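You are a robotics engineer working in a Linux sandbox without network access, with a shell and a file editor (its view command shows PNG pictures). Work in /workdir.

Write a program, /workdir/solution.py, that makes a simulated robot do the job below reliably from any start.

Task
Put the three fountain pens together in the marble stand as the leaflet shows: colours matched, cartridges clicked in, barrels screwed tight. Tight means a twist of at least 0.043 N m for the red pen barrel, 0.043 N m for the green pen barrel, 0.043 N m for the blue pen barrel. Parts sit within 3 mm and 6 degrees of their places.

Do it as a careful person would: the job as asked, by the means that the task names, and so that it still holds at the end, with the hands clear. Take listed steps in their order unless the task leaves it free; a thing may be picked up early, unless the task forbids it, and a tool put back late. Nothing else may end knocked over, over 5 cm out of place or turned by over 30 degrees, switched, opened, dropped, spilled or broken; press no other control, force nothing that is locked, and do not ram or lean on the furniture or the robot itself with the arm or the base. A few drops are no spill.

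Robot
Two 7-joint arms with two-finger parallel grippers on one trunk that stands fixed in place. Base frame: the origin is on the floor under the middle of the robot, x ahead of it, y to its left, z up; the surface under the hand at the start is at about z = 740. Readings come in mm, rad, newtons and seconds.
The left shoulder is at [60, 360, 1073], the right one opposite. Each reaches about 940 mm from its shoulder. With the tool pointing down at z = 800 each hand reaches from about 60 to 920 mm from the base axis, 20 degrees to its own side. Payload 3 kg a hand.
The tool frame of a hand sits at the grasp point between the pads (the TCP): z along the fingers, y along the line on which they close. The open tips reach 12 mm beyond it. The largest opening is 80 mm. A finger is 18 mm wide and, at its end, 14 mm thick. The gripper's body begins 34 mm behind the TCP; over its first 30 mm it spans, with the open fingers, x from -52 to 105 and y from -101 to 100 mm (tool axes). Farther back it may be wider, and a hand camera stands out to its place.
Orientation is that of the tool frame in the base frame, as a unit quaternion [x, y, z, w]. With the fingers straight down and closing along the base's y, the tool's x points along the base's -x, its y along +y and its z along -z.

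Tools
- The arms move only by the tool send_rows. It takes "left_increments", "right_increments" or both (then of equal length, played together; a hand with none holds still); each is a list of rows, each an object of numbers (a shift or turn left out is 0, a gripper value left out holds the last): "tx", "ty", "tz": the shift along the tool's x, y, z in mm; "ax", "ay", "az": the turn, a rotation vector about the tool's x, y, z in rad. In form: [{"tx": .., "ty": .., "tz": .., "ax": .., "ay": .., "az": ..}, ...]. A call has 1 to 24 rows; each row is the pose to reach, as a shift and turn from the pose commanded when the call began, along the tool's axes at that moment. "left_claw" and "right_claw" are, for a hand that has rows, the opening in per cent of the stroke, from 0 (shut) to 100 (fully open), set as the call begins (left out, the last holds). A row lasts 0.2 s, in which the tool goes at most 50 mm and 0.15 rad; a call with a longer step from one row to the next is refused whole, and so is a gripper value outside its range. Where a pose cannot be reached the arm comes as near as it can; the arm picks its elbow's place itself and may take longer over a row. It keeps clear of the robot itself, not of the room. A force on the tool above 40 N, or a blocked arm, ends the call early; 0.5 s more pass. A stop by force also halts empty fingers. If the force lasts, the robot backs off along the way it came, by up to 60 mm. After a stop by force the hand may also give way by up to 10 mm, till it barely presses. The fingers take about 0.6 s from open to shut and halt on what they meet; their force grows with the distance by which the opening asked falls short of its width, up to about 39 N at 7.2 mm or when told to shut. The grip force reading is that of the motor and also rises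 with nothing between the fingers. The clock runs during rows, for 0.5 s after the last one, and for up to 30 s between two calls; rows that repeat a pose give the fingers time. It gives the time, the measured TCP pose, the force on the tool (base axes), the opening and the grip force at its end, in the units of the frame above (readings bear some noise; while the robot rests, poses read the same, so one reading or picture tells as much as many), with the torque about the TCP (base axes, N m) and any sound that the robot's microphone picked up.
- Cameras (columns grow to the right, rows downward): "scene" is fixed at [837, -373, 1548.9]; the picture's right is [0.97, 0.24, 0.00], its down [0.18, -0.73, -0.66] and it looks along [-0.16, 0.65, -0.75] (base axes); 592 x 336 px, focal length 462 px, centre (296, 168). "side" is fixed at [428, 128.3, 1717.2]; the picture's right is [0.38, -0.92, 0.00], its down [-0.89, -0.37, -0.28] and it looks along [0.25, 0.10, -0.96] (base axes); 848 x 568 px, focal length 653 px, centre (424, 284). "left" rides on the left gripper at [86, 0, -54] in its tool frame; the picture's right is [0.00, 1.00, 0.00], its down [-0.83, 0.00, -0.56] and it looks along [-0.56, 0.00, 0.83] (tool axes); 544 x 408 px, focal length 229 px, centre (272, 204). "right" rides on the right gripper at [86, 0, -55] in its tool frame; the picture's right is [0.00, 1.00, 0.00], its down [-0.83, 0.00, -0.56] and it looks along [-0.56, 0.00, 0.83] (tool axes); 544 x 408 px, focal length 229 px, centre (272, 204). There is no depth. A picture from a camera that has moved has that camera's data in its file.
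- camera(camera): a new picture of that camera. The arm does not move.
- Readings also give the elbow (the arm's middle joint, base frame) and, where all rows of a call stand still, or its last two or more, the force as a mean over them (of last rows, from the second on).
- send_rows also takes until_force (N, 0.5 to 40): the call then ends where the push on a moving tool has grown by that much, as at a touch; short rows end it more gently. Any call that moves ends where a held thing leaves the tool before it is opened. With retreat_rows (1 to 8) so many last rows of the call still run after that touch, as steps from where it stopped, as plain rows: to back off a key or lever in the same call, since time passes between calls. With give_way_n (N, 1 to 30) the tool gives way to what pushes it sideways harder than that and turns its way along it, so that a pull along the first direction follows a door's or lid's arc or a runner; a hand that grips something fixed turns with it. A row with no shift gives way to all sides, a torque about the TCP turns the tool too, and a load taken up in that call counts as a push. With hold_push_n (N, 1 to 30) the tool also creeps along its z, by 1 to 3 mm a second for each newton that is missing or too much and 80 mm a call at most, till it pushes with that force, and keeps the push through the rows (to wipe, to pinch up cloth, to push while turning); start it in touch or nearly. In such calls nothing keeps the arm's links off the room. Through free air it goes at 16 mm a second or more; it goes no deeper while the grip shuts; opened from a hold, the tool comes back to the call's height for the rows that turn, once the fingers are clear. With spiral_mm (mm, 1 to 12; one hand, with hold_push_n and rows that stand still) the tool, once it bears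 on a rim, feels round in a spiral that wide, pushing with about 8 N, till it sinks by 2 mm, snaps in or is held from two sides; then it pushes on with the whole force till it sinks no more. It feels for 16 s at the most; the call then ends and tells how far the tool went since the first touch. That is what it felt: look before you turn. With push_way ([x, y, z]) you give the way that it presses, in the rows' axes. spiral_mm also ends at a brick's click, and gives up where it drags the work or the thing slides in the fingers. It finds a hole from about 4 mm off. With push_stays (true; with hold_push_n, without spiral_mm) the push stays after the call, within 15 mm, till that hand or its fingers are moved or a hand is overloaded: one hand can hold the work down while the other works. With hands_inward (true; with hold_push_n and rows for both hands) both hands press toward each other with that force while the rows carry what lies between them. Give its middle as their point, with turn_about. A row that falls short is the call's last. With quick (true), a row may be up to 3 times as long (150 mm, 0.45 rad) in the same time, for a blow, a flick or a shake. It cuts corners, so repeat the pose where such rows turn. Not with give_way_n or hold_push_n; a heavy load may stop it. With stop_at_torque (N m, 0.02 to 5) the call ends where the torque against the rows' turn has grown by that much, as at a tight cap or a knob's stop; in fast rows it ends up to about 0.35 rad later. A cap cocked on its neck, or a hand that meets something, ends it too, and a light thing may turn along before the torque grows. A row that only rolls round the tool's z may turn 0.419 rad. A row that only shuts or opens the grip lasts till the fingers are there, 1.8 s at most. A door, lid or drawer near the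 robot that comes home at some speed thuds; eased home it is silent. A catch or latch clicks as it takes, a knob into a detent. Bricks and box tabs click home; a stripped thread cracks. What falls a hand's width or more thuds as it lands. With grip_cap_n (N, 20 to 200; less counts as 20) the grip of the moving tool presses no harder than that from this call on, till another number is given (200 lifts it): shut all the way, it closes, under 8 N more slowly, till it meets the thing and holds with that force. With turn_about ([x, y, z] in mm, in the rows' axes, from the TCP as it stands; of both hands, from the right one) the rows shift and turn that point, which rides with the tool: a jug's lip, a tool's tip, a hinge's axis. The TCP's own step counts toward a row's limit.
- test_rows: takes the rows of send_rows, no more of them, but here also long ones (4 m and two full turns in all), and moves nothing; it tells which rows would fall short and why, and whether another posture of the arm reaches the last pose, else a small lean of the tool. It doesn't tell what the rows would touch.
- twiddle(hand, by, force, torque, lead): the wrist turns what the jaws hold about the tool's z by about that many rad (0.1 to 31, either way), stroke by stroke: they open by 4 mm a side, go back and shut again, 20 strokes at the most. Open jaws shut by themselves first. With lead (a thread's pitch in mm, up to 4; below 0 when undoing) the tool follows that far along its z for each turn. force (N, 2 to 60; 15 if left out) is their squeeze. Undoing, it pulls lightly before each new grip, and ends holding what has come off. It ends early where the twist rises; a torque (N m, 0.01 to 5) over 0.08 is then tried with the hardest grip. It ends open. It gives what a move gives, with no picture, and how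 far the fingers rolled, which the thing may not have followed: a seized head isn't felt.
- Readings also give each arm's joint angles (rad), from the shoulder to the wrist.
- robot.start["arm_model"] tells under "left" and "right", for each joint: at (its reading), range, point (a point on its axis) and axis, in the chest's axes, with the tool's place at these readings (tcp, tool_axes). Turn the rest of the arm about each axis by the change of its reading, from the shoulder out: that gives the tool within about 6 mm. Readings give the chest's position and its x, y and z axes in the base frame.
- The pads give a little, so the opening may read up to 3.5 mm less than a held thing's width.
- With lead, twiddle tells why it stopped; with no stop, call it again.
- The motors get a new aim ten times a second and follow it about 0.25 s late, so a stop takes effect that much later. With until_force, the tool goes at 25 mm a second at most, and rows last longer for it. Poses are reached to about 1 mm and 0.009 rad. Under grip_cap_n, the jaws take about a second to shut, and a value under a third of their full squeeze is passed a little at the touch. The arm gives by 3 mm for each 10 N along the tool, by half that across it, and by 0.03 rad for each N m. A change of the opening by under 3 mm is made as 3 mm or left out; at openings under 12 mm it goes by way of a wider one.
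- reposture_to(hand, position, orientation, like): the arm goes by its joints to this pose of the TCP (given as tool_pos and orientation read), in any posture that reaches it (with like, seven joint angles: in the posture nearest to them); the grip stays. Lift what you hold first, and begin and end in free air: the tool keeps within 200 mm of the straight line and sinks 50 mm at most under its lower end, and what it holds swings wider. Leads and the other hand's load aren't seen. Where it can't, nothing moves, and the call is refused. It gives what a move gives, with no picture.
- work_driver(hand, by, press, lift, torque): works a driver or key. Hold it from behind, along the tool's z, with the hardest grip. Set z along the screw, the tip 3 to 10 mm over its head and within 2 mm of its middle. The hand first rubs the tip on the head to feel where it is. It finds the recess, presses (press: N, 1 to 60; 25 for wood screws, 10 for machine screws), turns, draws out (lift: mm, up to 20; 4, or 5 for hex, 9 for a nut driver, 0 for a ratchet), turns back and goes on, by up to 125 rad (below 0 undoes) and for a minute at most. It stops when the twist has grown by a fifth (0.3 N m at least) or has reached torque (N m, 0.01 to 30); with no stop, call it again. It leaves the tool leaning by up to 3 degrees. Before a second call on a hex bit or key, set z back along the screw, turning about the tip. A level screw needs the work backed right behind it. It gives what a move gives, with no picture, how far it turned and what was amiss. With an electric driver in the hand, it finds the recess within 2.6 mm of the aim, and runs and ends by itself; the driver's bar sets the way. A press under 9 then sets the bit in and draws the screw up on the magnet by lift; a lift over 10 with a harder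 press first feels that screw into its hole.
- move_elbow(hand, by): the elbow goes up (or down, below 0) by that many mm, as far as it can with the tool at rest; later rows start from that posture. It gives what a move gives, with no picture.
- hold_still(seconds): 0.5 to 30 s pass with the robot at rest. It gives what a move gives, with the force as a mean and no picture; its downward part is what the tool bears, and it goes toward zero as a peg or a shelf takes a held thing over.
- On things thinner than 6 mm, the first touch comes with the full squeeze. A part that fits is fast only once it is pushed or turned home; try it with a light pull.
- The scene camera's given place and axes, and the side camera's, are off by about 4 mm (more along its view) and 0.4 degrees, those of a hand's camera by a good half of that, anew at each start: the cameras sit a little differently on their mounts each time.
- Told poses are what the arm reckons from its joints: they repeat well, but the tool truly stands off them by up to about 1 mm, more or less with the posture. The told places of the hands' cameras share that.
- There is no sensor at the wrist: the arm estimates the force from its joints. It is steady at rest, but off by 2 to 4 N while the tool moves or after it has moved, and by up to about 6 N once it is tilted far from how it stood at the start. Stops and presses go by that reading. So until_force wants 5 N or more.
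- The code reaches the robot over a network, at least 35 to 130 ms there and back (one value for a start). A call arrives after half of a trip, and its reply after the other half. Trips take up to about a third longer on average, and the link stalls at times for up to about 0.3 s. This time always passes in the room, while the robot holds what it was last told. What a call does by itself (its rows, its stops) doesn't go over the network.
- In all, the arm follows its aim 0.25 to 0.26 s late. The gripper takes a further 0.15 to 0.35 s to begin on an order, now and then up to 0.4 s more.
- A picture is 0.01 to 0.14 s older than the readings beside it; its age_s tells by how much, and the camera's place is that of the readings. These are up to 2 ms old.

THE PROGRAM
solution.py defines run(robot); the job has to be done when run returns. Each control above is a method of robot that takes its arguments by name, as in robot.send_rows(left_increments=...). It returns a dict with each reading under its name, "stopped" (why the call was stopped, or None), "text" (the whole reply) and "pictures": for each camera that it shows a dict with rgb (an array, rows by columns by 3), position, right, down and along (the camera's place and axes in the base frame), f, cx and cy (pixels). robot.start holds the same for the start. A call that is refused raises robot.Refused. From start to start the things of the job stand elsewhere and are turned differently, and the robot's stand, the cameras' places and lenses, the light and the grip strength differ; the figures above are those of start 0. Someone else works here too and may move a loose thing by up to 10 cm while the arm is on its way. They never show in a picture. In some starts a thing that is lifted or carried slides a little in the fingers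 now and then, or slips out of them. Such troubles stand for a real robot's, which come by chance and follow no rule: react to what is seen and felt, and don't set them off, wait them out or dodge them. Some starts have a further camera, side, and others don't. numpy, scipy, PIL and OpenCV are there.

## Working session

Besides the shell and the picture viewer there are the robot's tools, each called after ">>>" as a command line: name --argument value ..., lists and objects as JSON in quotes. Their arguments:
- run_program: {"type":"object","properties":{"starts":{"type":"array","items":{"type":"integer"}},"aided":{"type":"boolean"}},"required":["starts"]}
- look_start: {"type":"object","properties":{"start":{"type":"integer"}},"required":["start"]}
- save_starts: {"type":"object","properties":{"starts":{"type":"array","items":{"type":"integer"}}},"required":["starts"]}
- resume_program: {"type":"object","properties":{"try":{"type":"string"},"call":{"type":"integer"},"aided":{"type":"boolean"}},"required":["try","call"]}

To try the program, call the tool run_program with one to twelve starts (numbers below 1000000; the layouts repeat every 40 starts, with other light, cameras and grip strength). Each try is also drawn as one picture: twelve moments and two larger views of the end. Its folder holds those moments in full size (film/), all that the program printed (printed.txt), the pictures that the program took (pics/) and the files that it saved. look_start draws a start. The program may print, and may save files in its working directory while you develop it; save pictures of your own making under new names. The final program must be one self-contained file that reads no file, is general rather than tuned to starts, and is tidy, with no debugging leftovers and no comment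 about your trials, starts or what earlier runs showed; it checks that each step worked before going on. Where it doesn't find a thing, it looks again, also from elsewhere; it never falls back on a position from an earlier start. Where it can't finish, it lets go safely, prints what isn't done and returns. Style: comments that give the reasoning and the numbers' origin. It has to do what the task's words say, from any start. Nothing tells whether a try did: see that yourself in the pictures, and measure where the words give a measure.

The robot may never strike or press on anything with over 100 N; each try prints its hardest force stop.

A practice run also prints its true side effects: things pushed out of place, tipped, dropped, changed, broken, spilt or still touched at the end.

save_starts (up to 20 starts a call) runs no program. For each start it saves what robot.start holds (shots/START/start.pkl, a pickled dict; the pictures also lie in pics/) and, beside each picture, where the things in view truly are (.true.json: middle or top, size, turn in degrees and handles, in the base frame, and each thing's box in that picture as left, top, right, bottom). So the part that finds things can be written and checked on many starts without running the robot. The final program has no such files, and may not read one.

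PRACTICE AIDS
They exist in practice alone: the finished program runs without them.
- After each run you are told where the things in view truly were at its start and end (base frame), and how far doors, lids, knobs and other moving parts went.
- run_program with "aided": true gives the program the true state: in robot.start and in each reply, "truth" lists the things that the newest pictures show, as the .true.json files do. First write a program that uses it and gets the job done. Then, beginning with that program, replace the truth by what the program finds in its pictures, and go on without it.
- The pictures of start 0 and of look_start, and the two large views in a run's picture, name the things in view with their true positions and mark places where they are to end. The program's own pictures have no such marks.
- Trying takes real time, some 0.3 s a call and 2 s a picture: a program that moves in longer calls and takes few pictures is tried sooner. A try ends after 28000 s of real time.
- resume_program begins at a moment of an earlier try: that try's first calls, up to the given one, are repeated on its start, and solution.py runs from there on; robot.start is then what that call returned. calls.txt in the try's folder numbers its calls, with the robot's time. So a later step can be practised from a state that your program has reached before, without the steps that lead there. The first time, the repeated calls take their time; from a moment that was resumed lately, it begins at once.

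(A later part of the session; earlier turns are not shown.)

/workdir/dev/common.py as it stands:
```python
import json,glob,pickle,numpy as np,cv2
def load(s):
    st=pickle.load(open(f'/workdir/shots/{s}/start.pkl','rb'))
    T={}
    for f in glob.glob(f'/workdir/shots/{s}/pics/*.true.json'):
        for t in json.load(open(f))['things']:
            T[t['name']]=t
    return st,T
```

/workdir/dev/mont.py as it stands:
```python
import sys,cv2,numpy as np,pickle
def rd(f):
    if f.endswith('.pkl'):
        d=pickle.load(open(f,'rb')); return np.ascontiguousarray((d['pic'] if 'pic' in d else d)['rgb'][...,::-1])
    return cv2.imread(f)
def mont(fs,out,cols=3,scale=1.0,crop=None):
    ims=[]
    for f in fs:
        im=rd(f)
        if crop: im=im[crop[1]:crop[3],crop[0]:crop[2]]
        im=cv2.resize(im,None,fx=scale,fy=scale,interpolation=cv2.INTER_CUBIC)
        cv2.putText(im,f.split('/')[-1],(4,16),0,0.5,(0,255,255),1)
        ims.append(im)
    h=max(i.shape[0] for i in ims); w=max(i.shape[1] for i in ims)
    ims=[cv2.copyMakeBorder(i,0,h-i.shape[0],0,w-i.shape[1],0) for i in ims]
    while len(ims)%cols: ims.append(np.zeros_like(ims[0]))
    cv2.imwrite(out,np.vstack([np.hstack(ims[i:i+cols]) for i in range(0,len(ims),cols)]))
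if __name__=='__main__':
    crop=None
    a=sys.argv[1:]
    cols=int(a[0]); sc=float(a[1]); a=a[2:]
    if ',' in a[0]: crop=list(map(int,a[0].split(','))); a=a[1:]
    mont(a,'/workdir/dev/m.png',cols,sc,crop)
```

View /workdir/dev/m.png

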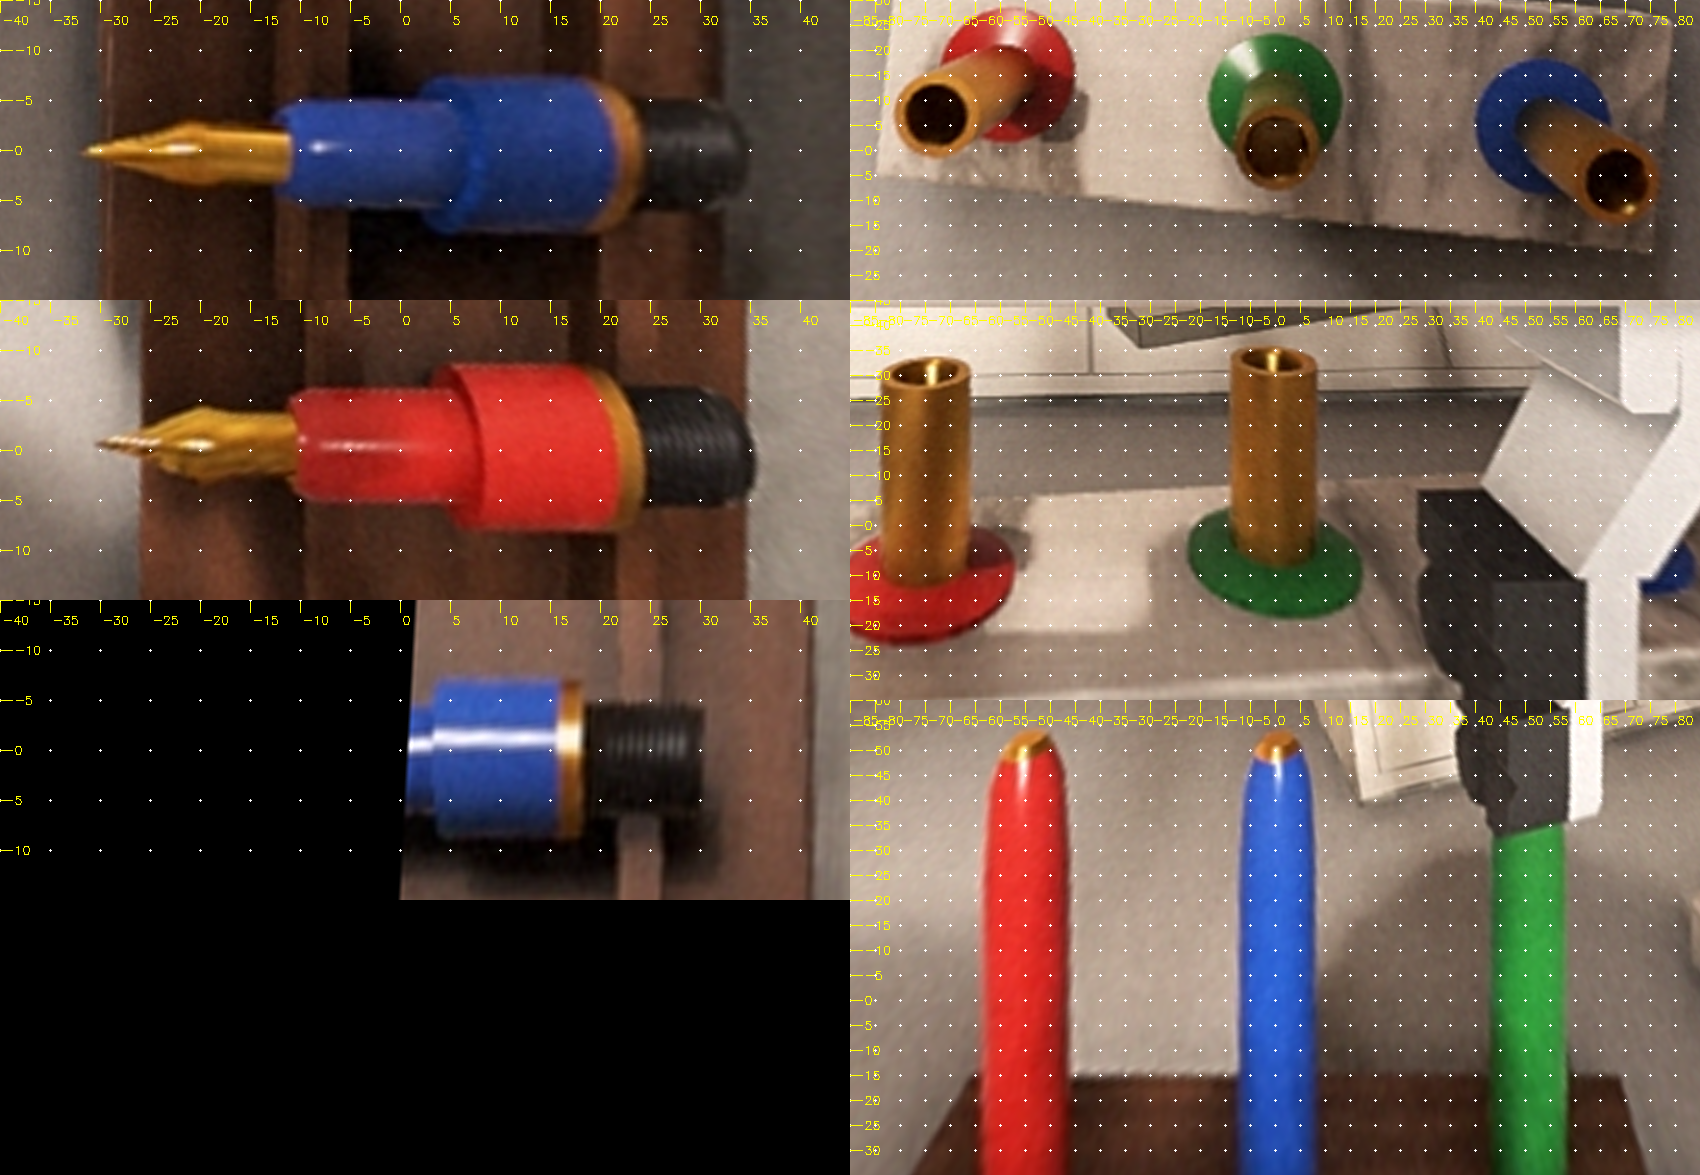

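```bash
cd /workdir; cat > dev/kin.py <<'E'
import numpy as np
from scipy.spatial.transform import Rotation as Rot
def rodr(a,t):
    K=np.array([[0,-a[2],a[1]],[a[2],0,-a[0]],[-a[1],a[0],0]])
    return np.eye(3)+np.sin(t)*K+(1-np.cos(t))*K@K
class Kin:
    def __init__(s,start,h):
        m=start['arm_model'][h]; c=np.array(start['chest position']); A=np.array(start['chest axes']).T
        s.at=np.array(m['at']); s.rng=np.array(m['range'])
        s.pt=np.array(m['point'])@A.T+c; s.ax=np.array(m['axis'])@A.T; s.ax/=np.linalg.norm(s.ax,axis=1)[:,None]
        s.tcp=A@np.array(m['tcp'])+c; s.R=Rot.from_matrix(A@np.array(m['tool_axes']).T).as_matrix()
    def fk(s,q):
        R=np.eye(3); t=np.zeros(3); P=[];Z=[]
        for i in range(7):
            p=R@s.pt[i]+t; z=R@s.ax[i]; P.append(p); Z.append(z)
            Q=rodr(z,q[i]-s.at[i]); R=Q@R; t=Q@(t-p)+p
        return R@s.tcp+t,R@s.R,np.array(P),np.array(Z)
    def ik(s,p,R,q0,margin=0.06,it=60):
        q=np.array(q0,float)
        for k in range(it):
            x,Q,P,Z=s.fk(q)
            e=np.r_[p-x,200*Rot.from_matrix(R@Q.T).as_rotvec()]
            n=np.linalg.norm(e)
            if n<0.3: break
            J=np.vstack([np.cross(Z,x-P).T,200*Z.T])
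            dq=J.T@np.linalg.solve(J@J.T+np.eye(6)*(10+n*3),e)
            dq*=min(1,0.4/np.abs(dq).max())
            q=np.clip(q+dq,s.rng[:,0]+margin,s.rng[:,1]-margin)
        return q,n
E
python3 - <<'E'
import sys; sys.path.insert(0,'/workdir/dev')
from common import *
from kin import *
sh={'L':np.array([60,360]),'R':np.array([60,-360])}
for s in range(40):
    st,T=load(s)
    c=np.array(T['marble pen stand']['centre'][:2]); y=np.radians(T['marble pen stand']['yaw']); u=np.array([np.cos(y),np.sin(y)])
    G={'sock':[c+k*68*u for k in(-1,0,1)]}
    for k in ['nib section','ink cartridge','pen barrel']:
        G[k[:3]]=[np.array(T[cc+' '+k]['centre'][:2]) for cc in['red','green','blue']]
    print('%2d'%s,' | '.join(k+' '+' '.join(h+'%4d-%4d'%(min(np.linalg.norm(p-sh[h]) for p in v),max(np.linalg.norm(p-sh[h]) for p in v)) for h in 'LR') for k,v in G.items()))
st,T=load(0)
K=Kin(st,'left')
DOWN=np.diag([-1.,1,-1])
for z in (761,820,890,950):
  for tilt in (0,10,20,30,45):
    q=K.at
    for r in range(600,1000,2):
        R=Rot.from_rotvec([0,-np.radians(tilt),0]).as_matrix()@DOWN
        q2,n=K.ik(np.array([60+r,360,z]),R,q)
        if n>0.5: break
        q=q2
    print(z,tilt,r,q.round(2))
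E
```

```text
 0 sock L 755- 813 R 840- 899 | nib L 673- 697 R 949-1036 | ink L 641- 685 R 729- 786 | pen L 688- 729 R 772- 825
 1 sock L 684- 693 R 863- 962 | nib L 579- 599 R 772- 847 | ink L 682- 758 R 716- 733 | pen L 717- 789 R 765- 782
 2 sock L 669- 726 R 905- 963 | nib L 513- 519 R 793- 875 | ink L 636- 683 R 693- 749 | pen L 682- 726 R 737- 790
 3 sock L 733- 762 R 916-1033 | nib L 603- 621 R 934-1019 | ink L 550- 563 R 713- 797 | pen L 600- 612 R 743- 824
 4 sock L 733- 742 R1031-1114 | nib L 506- 530 R 854- 946 | ink L 657- 695 R 829- 925 | pen L 705- 740 R 843- 938
 5 sock L 697- 727 R 840- 927 | nib L 586- 592 R 823- 902 | ink L 618- 623 R 640- 730 | pen L 667- 672 R 665- 751
 6 sock L 784- 788 R 813- 921 | nib L 604- 616 R 859- 931 | ink L 560- 646 R 683- 698 | pen L 590- 671 R 733- 747
 7 sock L 971- 975 R 751- 851 | nib L 832- 868 R 785- 880 | ink L 780- 818 R 554- 653 | pen L 828- 863 R 564- 662
 8 sock L 728- 812 R 756- 796 | nib L 601- 606 R 873- 954 | ink L 558- 584 R 666- 746 | pen L 608- 631 R 698- 775
 9 sock L 954-1066 R 802- 936 | nib L 786- 813 R 684- 779 | ink L 799- 807 R 478- 562 | pen L 848- 857 R 509- 589
10 sock L 736- 786 R 813- 943 | nib L 576- 594 R 933-1017 | ink L 584- 618 R 655- 729 | pen L 632- 664 R 693- 762
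11 sock L 742- 746 R 885- 988 | nib L 546- 549 R 897- 974 | ink L 673- 752 R 706- 721 | pen L 706- 782 R 755- 769
12 sock L 731- 803 R 897- 938 | nib L 637- 681 R 982-1017 | ink L 622- 651 R 695- 767 | pen L 671- 697 R 732- 801
13 sock L 702- 774 R 866- 911 | nib L 681- 684 R 975-1047 | ink L 747- 819 R 732- 749 | pen L 783- 852 R 781- 797
14 sock L 691- 704 R 923-1031 | nib L 515- 553 R 836- 934 | ink L 638- 694 R 755- 797 | pen L 682- 735 R 801- 841
15 sock L 683- 709 R 971-1048 | nib L 537- 548 R 919-1000 | ink L 685- 704 R 757- 850 | pen L 734- 752 R 778- 868
16 sock L 732- 752 R 803- 922 | nib L 586- 642 R 915- 943 | ink L 611- 652 R 592- 663 | pen L 658- 696 R 630- 697
17 sock L 615- 740 R 756- 868 | nib L 651- 699 R 951-1047 | ink L 712- 731 R 677- 754 | pen L 762- 779 R 713- 785
18 sock L 771- 776 R 819- 923 | nib L 661- 707 R1002-1032 | ink L 588- 590 R 654- 745 | pen L 638- 640 R 676- 766
19 sock L 667- 735 R 869- 920 | nib L 551- 557 R 824- 903 | ink L 710- 734 R 683- 755 | pen L 759- 781 R 720- 789
20 sock L 733- 746 R 895- 989 | nib L 554- 569 R 943-1004 | ink L 611- 617 R 707- 799 | pen L 661- 666 R 730- 819
21 sock L 602- 738 R 816- 895 | nib L 591- 649 R 937- 961 | ink L 643- 659 R 645- 729 | pen L 693- 707 R 677- 756
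22 sock L 724- 746 R 825- 918 | nib L 638- 647 R 927- 996 | ink L 587- 593 R 675- 769 | pen L 637- 642 R 696- 786
23 sock L 987-1039 R 594- 644 | nib L 829- 866 R 704- 756 | ink L 768- 786 R 448- 530 | pen L 818- 835 R 482- 558
24 sock L 697- 710 R 861- 958 | nib L 570- 610 R 800- 858 | ink L 733- 781 R 680- 730 | pen L 777- 824 R 725- 771
25 sock L 681- 782 R 934- 938 | nib L 661- 677 R1020-1076 | ink L 558- 595 R 652- 726 | pen L 606- 639 R 689- 759
26 sock L 710- 731 R 935-1047 | nib L 554- 579 R 858- 950 | ink L 573- 577 R 694- 783 | pen L 623- 627 R 719- 806
27 sock L 734- 789 R 874- 934 | nib L 601- 633 R 783- 847 | ink L 637- 695 R 594- 648 | pen L 681- 734 R 638- 689
28 sock L 704- 777 R 835- 970 | nib L 542- 571 R 749- 820 | ink L 642- 661 R 612- 695 | pen L 691- 709 R 643- 722
29 sock L 693- 722 R 832- 920 | nib L 524- 536 R 824- 913 | ink L 648- 742 R 636- 648 | pen L 665- 759 R 686- 697
30 sock L 787- 834 R 787- 859 | nib L 618- 629 R 835- 921 | ink L 639- 645 R 635- 729 | pen L 689- 694 R 656- 746
31 sock L 681- 771 R 915- 935 | nib L 511- 558 R 884- 982 | ink L 550- 613 R 691- 737 | pen L 592- 651 R 737- 780
32 sock L 669- 738 R 920-1053 | nib L 532- 562 R 789- 855 | ink L 559- 601 R 646- 716 | pen L 606- 645 R 685- 751
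33 sock L 781- 842 R 767- 827 | nib L 691- 699 R 926- 995 | ink L 577- 660 R 687- 705 | pen L 608- 687 R 736- 753
34 sock L 759- 817 R 755- 821 | nib L 542- 591 R 816- 916 | ink L 564- 630 R 677- 719 | pen L 605- 667 R 723- 764
35 sock L 977-1035 R 726- 774 | nib L 817- 831 R 668- 758 | ink L 820- 836 R 488- 581 | pen L 870- 885 R 510- 599
36 sock L 687- 795 R 895- 899 | nib L 552- 561 R 897- 969 | ink L 543- 583 R 729- 793 | pen L 590- 628 R 770- 831
37 sock L 662- 699 R 882- 960 | nib L 568- 585 R 811- 884 | ink L 649- 660 R 599- 686 | pen L 699- 710 R 626- 710
38 sock L 752- 765 R1000-1084 | nib L 538- 587 R 801- 851 | ink L 632- 662 R 667- 740 | pen L 681- 709 R 704- 773
39 sock L 764- 798 R 737- 825 | nib L 690- 693 R 864- 943 | ink L 609- 655 R 660- 723 | pen L 656- 698 R 702- 761
761 0 802 [-0.01  1.45  0.03  0.48 -0.03  1.21  0.01]
761 10 832 [-0.02  1.42  0.05  0.59 -0.06  0.96  0.01]
761 20 860 [-0.    1.54  0.01  0.44 -0.01  0.81  0.  ]
761 30 878 [-0.04  1.51  0.1   0.57 -0.14  0.54  0.04]
761 45 600 [ 0.08 -0.4   0.12  2.48  0.05  1.06  0.17]
820 0 808 [-0.01  1.36  0.03  0.51 -0.03  1.28  0.01]
820 10 840 [-0.01  1.34  0.04  0.58 -0.04  1.04  0.01]
820 20 868 [-0.02  1.37  0.06  0.59 -0.08  0.83  0.02]
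820 30 890 [-0.03  1.41  0.09  0.59 -0.11  0.62  0.03]
820 45 600 [ 0.08 -0.4   0.12  2.48  0.05  1.06  0.17]
890 0 808 [-0.01  1.22  0.02  0.58 -0.02  1.34  0.01]
890 10 844 [-0.01  1.28  0.03  0.51 -0.03  1.17  0.01]
890 20 874 [-0.01  1.29  0.04  0.55 -0.04  0.94  0.01]
890 30 898 [-0.03  1.31  0.07  0.6  -0.09  0.71  0.02]
890 45 600 [ 0.08 -0.4   0.12  2.48  0.05  1.06  0.17]
950 0 804 [-0.01  1.15  0.02  0.55 -0.02  1.44  0.  ]
950 10 840 [-0.01  1.16  0.02  0.58 -0.02  1.23  0.01]
950 20 874 [-0.01  1.26  0.03  0.46 -0.03  1.07  0.01]
950 30 900 [-0.02  1.24  0.05  0.57 -0.05  0.81  0.01]
950 45 928 [-0.02  1.32  0.06  0.57 -0.08  0.47  0.02]
```

```bash
cd /workdir; python3 - <<'E'
import sys; sys.path.insert(0,'/workdir/dev')
from common import *
from kin import *
st,T=load(1)
KL,KR=Kin(st,'left'),Kin(st,'right')
DOWN=np.diag([-1.,1,-1])
def frame(z,x):
    z=np.array(z,float);x=np.array(x,float);return np.array([x,np.cross(z,x),z]).T
def path(K,q,p1,R1):
    p0,R0,_,_=K.fk(q); w=Rot.from_matrix(R1@R0.T).as_rotvec()
    worst=0
    for t in np.linspace(0,1,30):
        q,n=K.ik(p0+(p1-p0)*t,Rot.from_rotvec(w*t).as_matrix()@R0,q); worst=max(worst,n)
    P=K.fk(q)[2]
    return q,'%s err %.1f elbow %s wrist %s'%(q.round(2),worst,P[3].round(),P[5].round())
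for H in ([600,50,980],[650,100,980],[700,-150,980]):
  for b in (45,70,90,120):
    H=np.array(H,float); a=np.array([np.cos(np.radians(b)),0,-np.sin(np.radians(b))])
    print(H,b)
    q,t=path(KL,KL.at,H,frame([0,-1,0],a)); print('  M1',t)
    q,t=path(KL,q,H,frame(a,[0,1,0])); print('  M2',t)
    q,t=path(KR,KR.at,H,frame([0,1,0],a)); print('  F ',t)
E
```

```text
[600.  50. 980.] 45
  M1 [ 0.88  0.59 -0.74  2.09  1.98  1.75 -3.26] err 0.1 elbow [ 247.  222. 1302.] wrist [ 545.  257. 1049.]
  M2 [ 1.09  0.49 -0.34  1.85  2.12 -0.47 -3.03] err 0.1 elbow [ 185.  180. 1315.] wrist [ 447.  -38. 1120.]
  F  [-0.37  0.76  0.9   1.95  1.54  0.91 -3.36] err 0.2 elbow [ 321. -392. 1267.] wrist [ 553. -157. 1054.]
[600.  50. 980.] 70
  M1 [ 0.6   0.5  -0.43  2.08  1.86  1.61 -2.86] err 0.0 elbow [ 258.  266. 1315.] wrist [ 548.  257. 1051.]
  M2 [ 1.52  0.39 -0.99  2.14  0.26  0.5  -1.17] err 0.0 elbow [ 138.  203. 1349.] wrist [ 453.   84. 1147.]
  F  [-0.22  0.66  0.71  1.95  1.64  1.02 -2.92] err 0.0 elbow [ 309. -361. 1285.] wrist [ 553. -157. 1054.]
[600.  50. 980.] 90
  M1 [ 0.48  0.47 -0.3   2.08  1.82  1.56 -2.52] err 0.0 elbow [ 262.  283. 1318.] wrist [ 549.  257. 1052.]
  M2 [ 1.07  0.38 -0.6   1.88  0.26  0.96 -1.22] err 0.0 elbow [ 187.  225. 1342.] wrist [ 517.   80. 1187.]
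  F  [-0.17  0.63  0.65  1.95  1.67  1.06 -2.57] err 0.0 elbow [ 305. -352. 1289.] wrist [ 553. -157. 1054.]
[600.  50. 980.] 120
  M1 [ 0.35  0.46 -0.15  2.08  1.78  1.51 -2.01] err 0.0 elbow [ 265.  299. 1320.] wrist [ 550.  257. 1052.]
  M2 [ 0.7   0.65 -0.35  1.36  0.39  1.67 -1.27] err 0.3 elbow [ 272.  218. 1277.] wrist [ 631.   76. 1201.]
  F  [-0.14  0.62  0.61  1.95  1.69  1.08 -2.05] err 0.0 elbow [ 303. -346. 1291.] wrist [ 552. -157. 1054.]
[650. 100. 980.] 45
  M1 [ 0.61  0.63 -0.58  1.93  1.87  1.76 -3.22] err 0.1 elbow [ 286.  259. 1287.] wrist [ 593.  307. 1047.]
  M2 [ 0.7   0.47 -0.03  1.84  1.91 -0.47 -2.99] err 0.1 elbow [ 228.  221. 1317.] wrist [ 495.   13. 1117.]
  F  [-0.53  1.67  1.48  1.79  0.1   0.31 -2.58] err 0.9 elbow [ 372. -448. 1035.] wrist [ 564. -107. 1000.]
[650. 100. 980.] 70
  M1 [ 0.42  0.58 -0.36  1.93  1.78  1.66 -2.81] err 0.0 elbow [ 289.  291. 1295.] wrist [ 594.  307. 1048.]
  M2 [ 1.33  0.44 -0.93  2.06  0.37  0.52 -1.36] err 0.0 elbow [ 167.  201. 1338.] wrist [ 498.  118. 1145.]
  F  [-0.35  1.09  1.1   1.69  1.22  0.65 -2.77] err 0.0 elbow [ 364. -394. 1187.] wrist [ 592. -107. 1046.]
[650. 100. 980.] 90
  M1 [ 0.32  0.56 -0.25  1.93  1.73  1.61 -2.47] err 0.0 elbow [ 291.  306. 1298.] wrist [ 595.  307. 1049.]
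  M2 [ 0.97  0.45 -0.63  1.79  0.31  1.   -1.35] err 0.0 elbow [ 213.  224. 1328.] wrist [ 564.  119. 1187.]
  F  [-0.22  0.92  0.88  1.68  1.43  0.82 -2.46] err 0.0 elbow [ 350. -361. 1222.] wrist [ 595. -107. 1049.]
[650. 100. 980.] 120
  M1 [ 0.21  0.55 -0.12  1.92  1.69  1.56 -1.95] err 0.0 elbow [ 293.  321. 1299.] wrist [ 595.  307. 1049.]
  M2 [ 0.59  0.77 -0.37  1.16  0.39  1.76 -1.34] err 0.3 elbow [ 305.  231. 1247.] wrist [ 679.  120. 1202.]
  F  [-0.15  0.86  0.77  1.68  1.51  0.89 -1.95] err 0.0 elbow [ 343. -345. 1234.] wrist [ 595. -107. 1049.]
[ 700. -150.  980.] 45
  M1 [ 0.58  0.88 -0.14  1.36  1.97  1.25 -3.06] err 0.1 elbow [ 314.  207. 1210.] wrist [ 633.   57. 1037.]
  M2 [ 1.52  1.21 -1.17  1.41  0.78  0.52 -1.08] err 0.0 elbow [ 152.   57. 1154.] wrist [ 499. -109. 1071.]
  F  [-0.55  0.8   0.69  1.75  1.22  1.24 -3.14] err 0.1 elbow [ 318. -456. 1248.] wrist [ 637. -357. 1042.]
[ 700. -150.  980.] 70
  M1 [ 0.48  0.88  0.01  1.36  1.88  1.19 -2.65] err 0.0 elbow [ 323.  223. 1211.] wrist [ 634.   57. 1039.]
  M2 [ 1.18  1.02 -0.82  1.08  0.53  0.99 -1.05] err 0.0 elbow [ 231.  107. 1190.] wrist [ 557. -107. 1148.]
  F  [-0.44  0.75  0.56  1.74  1.31  1.31 -2.72] err 0.0 elbow [ 319. -435. 1257.] wrist [ 639. -357. 1043.]
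[ 700. -150.  980.] 90
  M1 [ 0.42  0.88  0.1   1.35  1.83  1.15 -2.31] err 0.0 elbow [ 328.  232. 1210.] wrist [ 635.   57. 1039.]
  M2 [ 0.67  1.33  0.01  0.16 -0.01  1.63 -0.9 ] err 19.1 elbow [ 315.  156. 1069.] wrist [ 610.  -78. 1182.]
  F  [-0.41  0.73  0.51  1.74  1.33  1.33 -2.37] err 0.0 elbow [ 319. -428. 1260.] wrist [ 639. -357. 1043.]
[ 700. -150.  980.] 120
  M1 [ 0.35  0.89  0.2   1.35  1.76  1.11 -1.79] err 0.0 elbow [ 334.  243. 1208.] wrist [ 635.   57. 1040.]
  M2 [ 0.48  1.13  0.36  0.56 -0.03  1.76 -0.85] err 91.1 elbow [ 330.  188. 1137.] wrist [ 653.  -33. 1178.]
  F  [-0.38  0.72  0.48  1.74  1.35  1.35 -1.85] err 0.0 elbow [ 319. -423. 1262.] wrist [ 639. -357. 1044.]
```

```bash
cd /workdir; cat > dev/lib0.py <<'E'
import numpy as np, cv2, pickle, time
from scipy.spatial.transform import Rotation as Rot
def Rz(a): return Rot.from_rotvec([0,0,a]).as_matrix()
def Ry(a): return Rot.from_rotvec([0,a,0]).as_matrix()
def Rx(a): return Rot.from_rotvec([a,0,0]).as_matrix()
def frame(z,x):
    z=np.array(z,float);x=np.array(x,float);return np.array([x,np.cross(z,x),z]).T
DOWN=np.diag([-1.,1,-1])
KEYS=('tx','ty','tz','ax','ay','az')
class Bot:
    def __init__(s,robot):
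        s.r=robot; s.last=robot.start; s.n=0
        s.cmd={h:s.pose(h) for h in('left','right')}
    def pose(s,h):
        return np.array(s.last[h+'_tool_pos'],float),Rot.from_quat(s.last[h+'_orientation']).as_matrix()
    def extra(s,r):
        return [l for l in r['text'].split('\n') if not l.startswith(('left_','right_','chest','time','left joints','right joints'))]
    def took(s,r,h=None,reset=False):
        s.last=r
        if reset:
            s.cmd[h]=s.pose(h)
        return r
    def say(s,h,what=''):
        r=s.last; q,Q=s.pose(h); p,R=s.cmd[h]
        print('%6.1f'%r['time'],what,h,'at',q.round(1),'err',(q-p).round(2),'ang',np.degrees(Rot.from_matrix(Q@R.T).as_rotvec()).round(2),'F',r[h+'_force'],'M',r[h+'_moment'],'w',r[h+'_grip_width'],r[h+'_grip_force'],s.extra(r))
    def go(s,h,p=None,R=None,claw=None,step=45,astep=0.14,hold=0,**kw):
        if p is None: p=s.cmd[h][0]
        p=np.array(p,float)
        while True:
            p0,R0=s.cmd[h]
            if R is None: R=R0
            d=R0.T@(p-p0); w=Rot.from_matrix(R0.T@R).as_rotvec()
            n=max(1,int(np.ceil(max(np.linalg.norm(d)/step,np.linalg.norm(w)/astep))))
            m=min(n,24-hold)
            rows=[dict(zip(KEYS,map(float,np.r_[d,w]*(i+1)/n))) for i in range(m)]
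            rows+= [rows[-1]]*hold
            a={h+'_increments':rows}; a.update(kw)
            if claw is not None: a[h+'_claw']=claw
            r=s.took(s.r.send_rows(**a))
            s.cmd[h]=(p0+R0@d*m/n,R0@Rot.from_rotvec(w*m/n).as_matrix())
            s.say(h,'go')
            if r['stopped'] or 'hold_push_n' in kw: s.cmd[h]=s.pose(h)
            if m==n or r['stopped']: return r
    def look(s,cam,name=None):
        r=s.r.camera(camera=cam)
        p=r['pictures'][cam]
        s.n+=1
        pickle.dump(dict(pic=p,last={k:v for k,v in s.last.items() if k!='pictures'},truth=r.get('truth')),open('v%02d_%s.pkl'%(s.n,name or cam),'wb'))
        return r
def truth(r):
    return {x['name']:x for x in r['truth']}
E
cat dev/lib0.py > solution.py; cat >> solution.py <<'E'
def run(robot):
    b=Bot(robot)
    b.go('right',[520,-330,1080],DOWN)
    P=np.array([640,240,950.])
    b.go('left',P,DOWN)
    for k in range(2):
        b.took(robot.hold_still(seconds=0.5)); b.say('left','still')
    for k in range(3):
        b.go('left')
    for k in range(4):
        b.go('left',b.cmd['left'][0]+[0.3,0,0])
    for k in range(4):
        b.go('left',b.cmd['left'][0]+[0,0,-1])
    for k in range(3):
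        b.go('left',b.cmd['left'][0]+[0,0,-10])
    b.go('left',P+[80,-30,0])
    for k in range(4):
        q,Q=b.pose('left'); p,R=b.cmd['left']
        b.go('left',p+(P+[80,-30,0]-q),DOWN@Q.T@R)
        print('     true err',b.pose('left')[0]-(P+[80,-30,0]),np.degrees(Rot.from_matrix(b.pose('left')[1]@DOWN.T).as_rotvec()).round(2))
    H=np.array([600,50,1000.]); a=[0,0,-1]
    b.go('left',H+[0,100,20],frame([0,-1,0],a))
    b.go('right',H+[0,-60,0],frame([0,1,0],a))
    print(b.last['left_joint angles'],b.last['right_joint angles'],b.last['left_elbow'],b.last['right_elbow'])
    b.look('left'); b.look('right'); b.look('side'); b.look('scene')
    b.go('left',H+[0,20,20],frame([0,-1,0],a))
    b.look('left'); b.look('right')
    b.go('left',H+[0,100,20],frame([0,-1,0],a))
    b.go('left',H+[0,100,20],frame([0,-1,0],a)@Rz(np.pi/2))
    b.look('right'); b.look('left')
    b.go('left',H+[0,100,20],frame([0,-1,0],a))
    b.go('left',H+[0,60,60],frame(a,[0,1,0]))
    b.look('left'); b.look('right')
    b.go('left',H+[0,60,-60],frame(a,[-1,0,0]))
    b.look('right')
    b.look('side'); b.look('scene')
E
```

```text
(no output)
```

>>> run_program --starts '[1]'

```text
start 1: the program ran to its end; ended at 44 s after 44 calls; force stops 0; side effects: none; picture: runs/004_start1/film.png
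truly, at the start (base frame, mm): marble pen stand middle [737.0, 251.0, 771.0], turned 85.0 degrees; red nib section middle [627.0, 165.0, 761.0], turned -93.0 degrees; green nib section middle [632.0, 265.0, 761.0], turned -93.0 degrees; blue nib section middle [630.0, 215.0, 761.0], turned -93.0 degrees; red ink cartridge middle [685.0, 4.0, 775.0], turned -160.0 degrees; red pen barrel middle [749.0, -26.0, 805.0], turned -160.0 degrees; green ink cartridge middle [703.0, -43.0, 775.0], turned -160.0 degrees; green pen barrel middle [715.0, 68.0, 805.0], turned -160.0 degrees; blue ink cartridge middle [668.0, 51.0, 775.0], turned -160.0 degrees; blue pen barrel middle [732.0, 21.0, 805.0], turned -160.0 degrees; shop door lever middle [389.0, 572.0, 1021.0], turned to -0.0 degrees (shut 0.0, open 40.0); dispenser cheek middle [705.0, -165.0, 766.0], turned -83.0 degrees; dispenser cheek middle [670.0, -225.0, 766.0], turned -97.0 degrees; spindle knob middle [670.0, -320.0, 756.0], turned 180.0 degrees; tape rail middle [800.0, -200.0, 752.0], turned -95.0 degrees; tape spindle middle [670.0, -420.0, 809.0], turned 180.0 degrees
truly, at the end (base frame, mm): marble pen stand middle [737.0, 251.0, 771.0], turned 85.0 degrees; red nib section middle [627.0, 165.0, 761.0], turned -93.0 degrees; green nib section middle [632.0, 265.0, 761.0], turned -93.0 degrees; blue nib section middle [630.0, 215.0, 761.0], turned -93.0 degrees; red ink cartridge middle [685.0, 4.0, 775.0], turned -160.0 degrees; red pen barrel middle [749.0, -26.0, 805.0], turned -160.0 degrees; green ink cartridge middle [703.0, -43.0, 775.0], turned -160.0 degrees; green pen barrel middle [715.0, 68.0, 805.0], turned -160.0 degrees; blue ink cartridge middle [668.0, 51.0, 775.0], turned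 -160.0 degrees; blue pen barrel middle [732.0, 21.0, 805.0], turned -160.0 degrees; pen rest middle [638.0, 215.0, 749.0], turned -93.0 degrees; peg block middle [709.0, 13.0, 759.0], turned -70.0 degrees; dispenser cheek middle [705.0, -165.0, 766.0], turned -83.0 degrees; dispenser cheek middle [670.0, -225.0, 766.0], turned -97.0 degrees; tape rail middle [800.0, -200.0, 752.0], turned -95.0 degrees; spindle knob middle [670.0, -320.0, 756.0], turned 180.0 degrees
truly, parts that move: shop door lever turns from 0 (shut) to 40 (open) degrees: -0 at the start, -0 to -0 on the way, -0 at the end
-9.5] ang [11.57 10.07 10.76] F [-0.9, 2.1, -2.4] M [-0.62, 0.01, -0.1] w 80.0 0.1 ['the left forearm leant on something, up to 41 N', 'hardest press of base, trunk or arm so far: 32 N', 'stops so far: 1', 'stopped in row 15 (left hand): the arm was blocked (forearm on something outside); the commanded pose is now the measured one']
  28.5 go right at [ 599.6   -8.9 1000.7] err [-0.4  1.1  0.7] ang [ 0.   -0.11 -0.11] F [-2.0, -0.8, 1.3] M [-0.05, 0.5, 0.11] w 80.0 0.0 ['hardest press of base, trunk or arm so far: 32 N', 'stops so far: 1']
[-0.747, 0.368, 0.869, 2.194, 1.442, 1.026, -2.251] [0.504, 0.445, -0.239, 2.054, 1.862, 1.473, -2.491] [223.0, 425.0, 1348.9] [252.2, -276.1, 1324.1]
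  30.0 go left at [ 599.1   69.9 1020.5] err [-0.9 -0.1  0.5] ang [ 0.   -0.23 -0.23] F [-0.2, 3.9, -2.3] M [-0.48, 0.12, -0.03] w 80.0 0.1 ['hardest press of base, trunk or arm so far: 32 N', 'stops so far: 1']
  31.9 go left at [ 599.4   83.9 1020.3] err [ -0.6 -66.1   0.3] ang [ 0.   -0.   -0.23] F [-1.7, 3.6, -2.2] M [-0.39, 0.13, 0.06] w 80.0 0.0 ['the left forearm leant on something, up to 61 N', 'hardest press of base, trunk or arm so far: 32 N', 'stops so far: 2', 'stopped in row 2 (left hand): the arm was blocked (forearm on something outside); the commanded pose is now the measured one']
  34.8 go left at [ 596.9  113.1 1021.4] err [ -3.1 -36.9   1.4] ang [ 0.17 42.02 -0.58] F [-0.5, 3.7, -3.3] M [-0.63, 0.11, -0.08] w 80.0 0.0 ['the left forearm leant on something, up to 57 N', 'hardest press of base, trunk or arm so far: 56 N', 'stops so far: 3', 'stopped in row 8 (left hand): the arm was blocked (forearm on something outside); the commanded pose is now the measured one']
  37.9 go left at [ 598.4  144.8 1020.4] err [-1.6 -5.2  0.4] ang [-0.    0.   -0.46] F [-1.2, 3.3, -2.5] M [-0.52, 0.13, -0.07] w 80.0 0.0 ['the left forearm leant on something, up to 44 N', 'hardest press of base, trunk or arm so far: 56 N', 'stops so far: 4', 'stopped in row 6 (left hand): the arm was blocked (forearm on something outside); the commanded pose is now the measured one']
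  40.8 go left at [ 600.2  110.6 1060.3] err [0.2 0.6 0.3] ang [-0.16  0.   -0.16] F [1.0, 0.5, -1.6] M [-0.04, 0.06, 0.08] w 80.0 0.1 ['hardest press of base, trunk or arm so far: 56 N', 'stops so far: 4']
  44.0 go left at [599.9 110.  940.3] err [-0.1  0.   0.3] ang [-0.11  0.34  0.34] F [0.8, -0.5, 0.4] M [0.08, 0.03, 0.19] w 80.0 0.0 ['hardest press of base, trunk or arm so far: 56 N', 'stops so far: 4']
```

```bash
cd /workdir; d=$(ls -d runs/* | tail -1); cat $d/printed.txt; python3 dev/mont.py 3 1.1 $d/v*left.pkl $d/v*right.pkl
```

```text
   1.6 go right at [ 519.5 -330.1 1079.9] err [-0.5 -0.1 -0.1] ang [0.23 0.   0.  ] F [-0.3, 0.9, 0.5] M [-0.11, -0.1, 0.07] w 80.0 0.1 []
   3.2 go left at [639.6 240.5 949.7] err [-0.4  0.5 -0.3] ang [ 0.23  0.23 -0.11] F [0.2, 0.8, 0.4] M [-0.15, 0.08, 0.21] w 80.0 0.0 []
   4.2 still left at [639.7 240.5 949.7] err [-0.3  0.5 -0.3] ang [ 0.11 -0.   -0.11] F [0.4, 0.8, -0.3] M [-0.16, 0.08, 0.24] w 80.0 0.1 []
   5.3 still left at [639.7 240.5 949.6] err [-0.3  0.5 -0.4] ang [ 0.11 -0.   -0.11] F [0.4, 0.7, -0.1] M [-0.15, 0.09, 0.24] w 80.0 0.0 []
   6.1 go left at [639.7 240.5 949.6] err [-0.3  0.5 -0.4] ang [ 0.11 -0.   -0.11] F [0.5, 0.8, -0.3] M [-0.16, 0.09, 0.25] w 80.0 0.1 []
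   6.9 go left at [639.7 240.5 949.6] err [-0.3  0.5 -0.4] ang [ 0.11 -0.   -0.11] F [0.5, 0.8, -0.2] M [-0.16, 0.1, 0.25] w 80.0 0.0 []
   7.6 go left at [639.7 240.5 949.6] err [-0.3  0.5 -0.4] ang [ 0.11 -0.   -0.11] F [0.5, 0.8, -0.2] M [-0.16, 0.09, 0.25] w 80.0 0.1 []
   8.4 go left at [639.7 240.5 949.7] err [-0.6  0.5 -0.3] ang [ 0.11 -0.   -0.11] F [0.5, 0.7, -0.2] M [-0.15, 0.09, 0.25] w 80.0 0.1 []
   9.2 go left at [641.1 240.6 949.4] err [ 0.5  0.6 -0.6] ang [ 0.11 -0.   -0.11] F [-0.1, 0.1, -0.8] M [-0.1, 0.01, 0.23] w 80.0 0.1 []
  10.0 go left at [640.6 240.4 949.6] err [-0.3  0.4 -0.4] ang [ 0.11 -0.   -0.11] F [0.0, 0.4, -0.4] M [-0.11, -0.01, 0.23] w 80.0 0.0 []
  10.8 go left at [640.6 240.3 949.6] err [-0.6  0.3 -0.4] ang [ 0.11 -0.   -0.11] F [0.0, 0.3, -0.5] M [-0.1, 0.0, 0.23] w 80.0 0.1 []
  11.6 go left at [641.2 240.8 948.4] err [ 0.   0.8 -0.6] ang [ 0.11 -0.   -0.11] F [-0.6, 0.6, -0.5] M [-0.11, -0.06, 0.2] w 80.0 0.0 []
  12.3 go left at [641.6 240.9 947.6] err [ 0.4  0.9 -0.4] ang [ 0.11 -0.   -0.11] F [-0.6, 0.6, -0.6] M [-0.09, -0.1, 0.18] w 80.0 0.1 []
  13.1 go left at [641.3 240.9 946.4] err [ 0.1  0.9 -0.6] ang [ 0.11 -0.   -0.11] F [-0.5, 0.5, 0.5] M [-0.06, -0.13, 0.22] w 80.0 0.0 []
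  13.9 go left at [641.4 240.9 945.4] err [ 0.2  0.9 -0.6] ang [ 0.11 -0.   -0.11] F [-0.7, 0.5, 0.7] M [-0.05, -0.18, 0.22] w 80.0 0.0 []
  14.7 go left at [640.6 240.  935.8] err [-0.6 -0.  -0.2] ang [ 0.11 -0.   -0.11] F [1.1, -0.3, 1.0] M [0.07, 0.04, 0.2] w 80.0 0.0 []
  15.5 go left at [640.7 240.2 925.7] err [-0.5  0.2 -0.3] ang [ 0.11 -0.   -0.11] F [0.3, 0.2, -0.6] M [0.03, -0.02, 0.19] w 80.0 0.0 []
  16.2 go left at [640.9 240.2 916.3] err [-0.3  0.2  0.3] ang [ 0.11 -0.   -0.11] F [0.9, 0.7, 0.6] M [-0.08, -0.05, 0.21] w 80.0 0.1 []
  17.4 go left at [719.3 210.7 950.2] err [-0.7  0.7  0.2] ang [ 0.11  0.11 -0.11] F [-0.6, 0.0, -0.8] M [-0.1, -0.06, 0.19] w 80.0 0.1 []
  18.2 go left at [720.5 210.1 949.4] err [-0.2  0.8 -0.4] ang [ 0.23  0.11 -0.23] F [0.4, 0.3, -0.6] M [-0.09, -0.04, 0.22] w 80.0 0.1 []
     true err [ 0.5  0.1 -0.6] [ 0.11  0.   -0.11]
  19.0 go left at [720.4 209.8 949.7] err [ 0.2  0.6 -0.7] ang [-0.    0.11 -0.  ] F [0.6, 0.4, -0.9] M [-0.06, -0.09, 0.19] w 80.0 0.1 []
     true err [ 0.4 -0.2 -0.3] [-0.23  0.    0.23]
  19.9 go left at [719.6 209.7 950.4] err [-0.2  0.3 -0.3] ang [-0.23  0.    0.23] F [0.4, 0.7, -1.0] M [-0.11, -0.08, 0.19] w 80.0 0.0 []
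     true err [-0.4 -0.3  0.4] [-0.23 -0.11  0.23]
  20.7 go left at [719.8 209.9 950. ] err [-0.4  0.2 -0.3] ang [ 0.12  0.11 -0.11] F [0.5, 0.6, -1.0] M [-0.07, -0.09, 0.22] w 80.0 0.1 []
     true err [-0.2 -0.1  0. ] [ 0.34  0.11 -0.34]
  24.9 go left at [ 617.5  156.3 1010.5] err [17.5  6.3 -9.5] ang [11.57 10.07 10.76] F [-0.9, 2.1, -2.4] M [-0.62, 0.01, -0.1] w 80.0 0.1 ['the left forearm leant on something, up to 41 N', 'hardest press of base, trunk or arm so far: 32 N', 'stops so far: 1', 'stopped in row 15 (left hand): the arm was blocked (forearm on something outside); the commanded pose is now the measured one']
  28.5 go right at [ 599.6   -8.9 1000.7] err [-0.4  1.1  0.7] ang [ 0.   -0.11 -0.11] F [-2.0, -0.8, 1.3] M [-0.05, 0.5, 0.11] w 80.0 0.0 ['hardest press of base, trunk or arm so far: 32 N', 'stops so far: 1']
[-0.747, 0.368, 0.869, 2.194, 1.442, 1.026, -2.251] [0.504, 0.445, -0.239, 2.054, 1.862, 1.473, -2.491] [223.0, 425.0, 1348.9] [252.2, -276.1, 1324.1]
  30.0 go left at [ 599.1   69.9 1020.5] err [-0.9 -0.1  0.5] ang [ 0.   -0.23 -0.23] F [-0.2, 3.9, -2.3] M [-0.48, 0.12, -0.03] w 80.0 0.1 ['hardest press of base, trunk or arm so far: 32 N', 'stops so far: 1']
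  31.9 go left at [ 599.4   83.9 1020.3] err [ -0.6 -66.1   0.3] ang [ 0.   -0.   -0.23] F [-1.7, 3.6, -2.2] M [-0.39, 0.13, 0.06] w 80.0 0.0 ['the left forearm leant on something, up to 61 N', 'hardest press of base, trunk or arm so far: 32 N', 'stops so far: 2', 'stopped in row 2 (left hand): the arm was blocked (forearm on something outside); the commanded pose is now the measured one']
  34.8 go left at [ 596.9  113.1 1021.4] err [ -3.1 -36.9   1.4] ang [ 0.17 42.02 -0.58] F [-0.5, 3.7, -3.3] M [-0.63, 0.11, -0.08] w 80.0 0.0 ['the left forearm leant on something, up to 57 N', 'hardest press of base, trunk or arm so far: 56 N', 'stops so far: 3', 'stopped in row 8 (left hand): the arm was blocked (forearm on something outside); the commanded pose is now the measured one']
  37.9 go left at [ 598.4  144.8 1020.4] err [-1.6 -5.2  0.4] ang [-0.    0.   -0.46] F [-1.2, 3.3, -2.5] M [-0.52, 0.13, -0.07] w 80.0 0.0 ['the left forearm leant on something, up to 44 N', 'hardest press of base, trunk or arm so far: 56 N', 'stops so far: 4', 'stopped in row 6 (left hand): the arm was blocked (forearm on something outside); the commanded pose is now the measured one']
  40.8 go left at [ 600.2  110.6 1060.3] err [0.2 0.6 0.3] ang [-0.16  0.   -0.16] F [1.0, 0.5, -1.6] M [-0.04, 0.06, 0.08] w 80.0 0.1 ['hardest press of base, trunk or arm so far: 56 N', 'stops so far: 4']
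  44.0 go left at [599.9 110.  940.3] err [-0.1  0.   0.3] ang [-0.11  0.34  0.34] F [0.8, -0.5, 0.4] M [0.08, 0.03, 0.19] w 80.0 0.0 ['hardest press of base, trunk or arm so far: 56 N', 'stops so far: 4']
```

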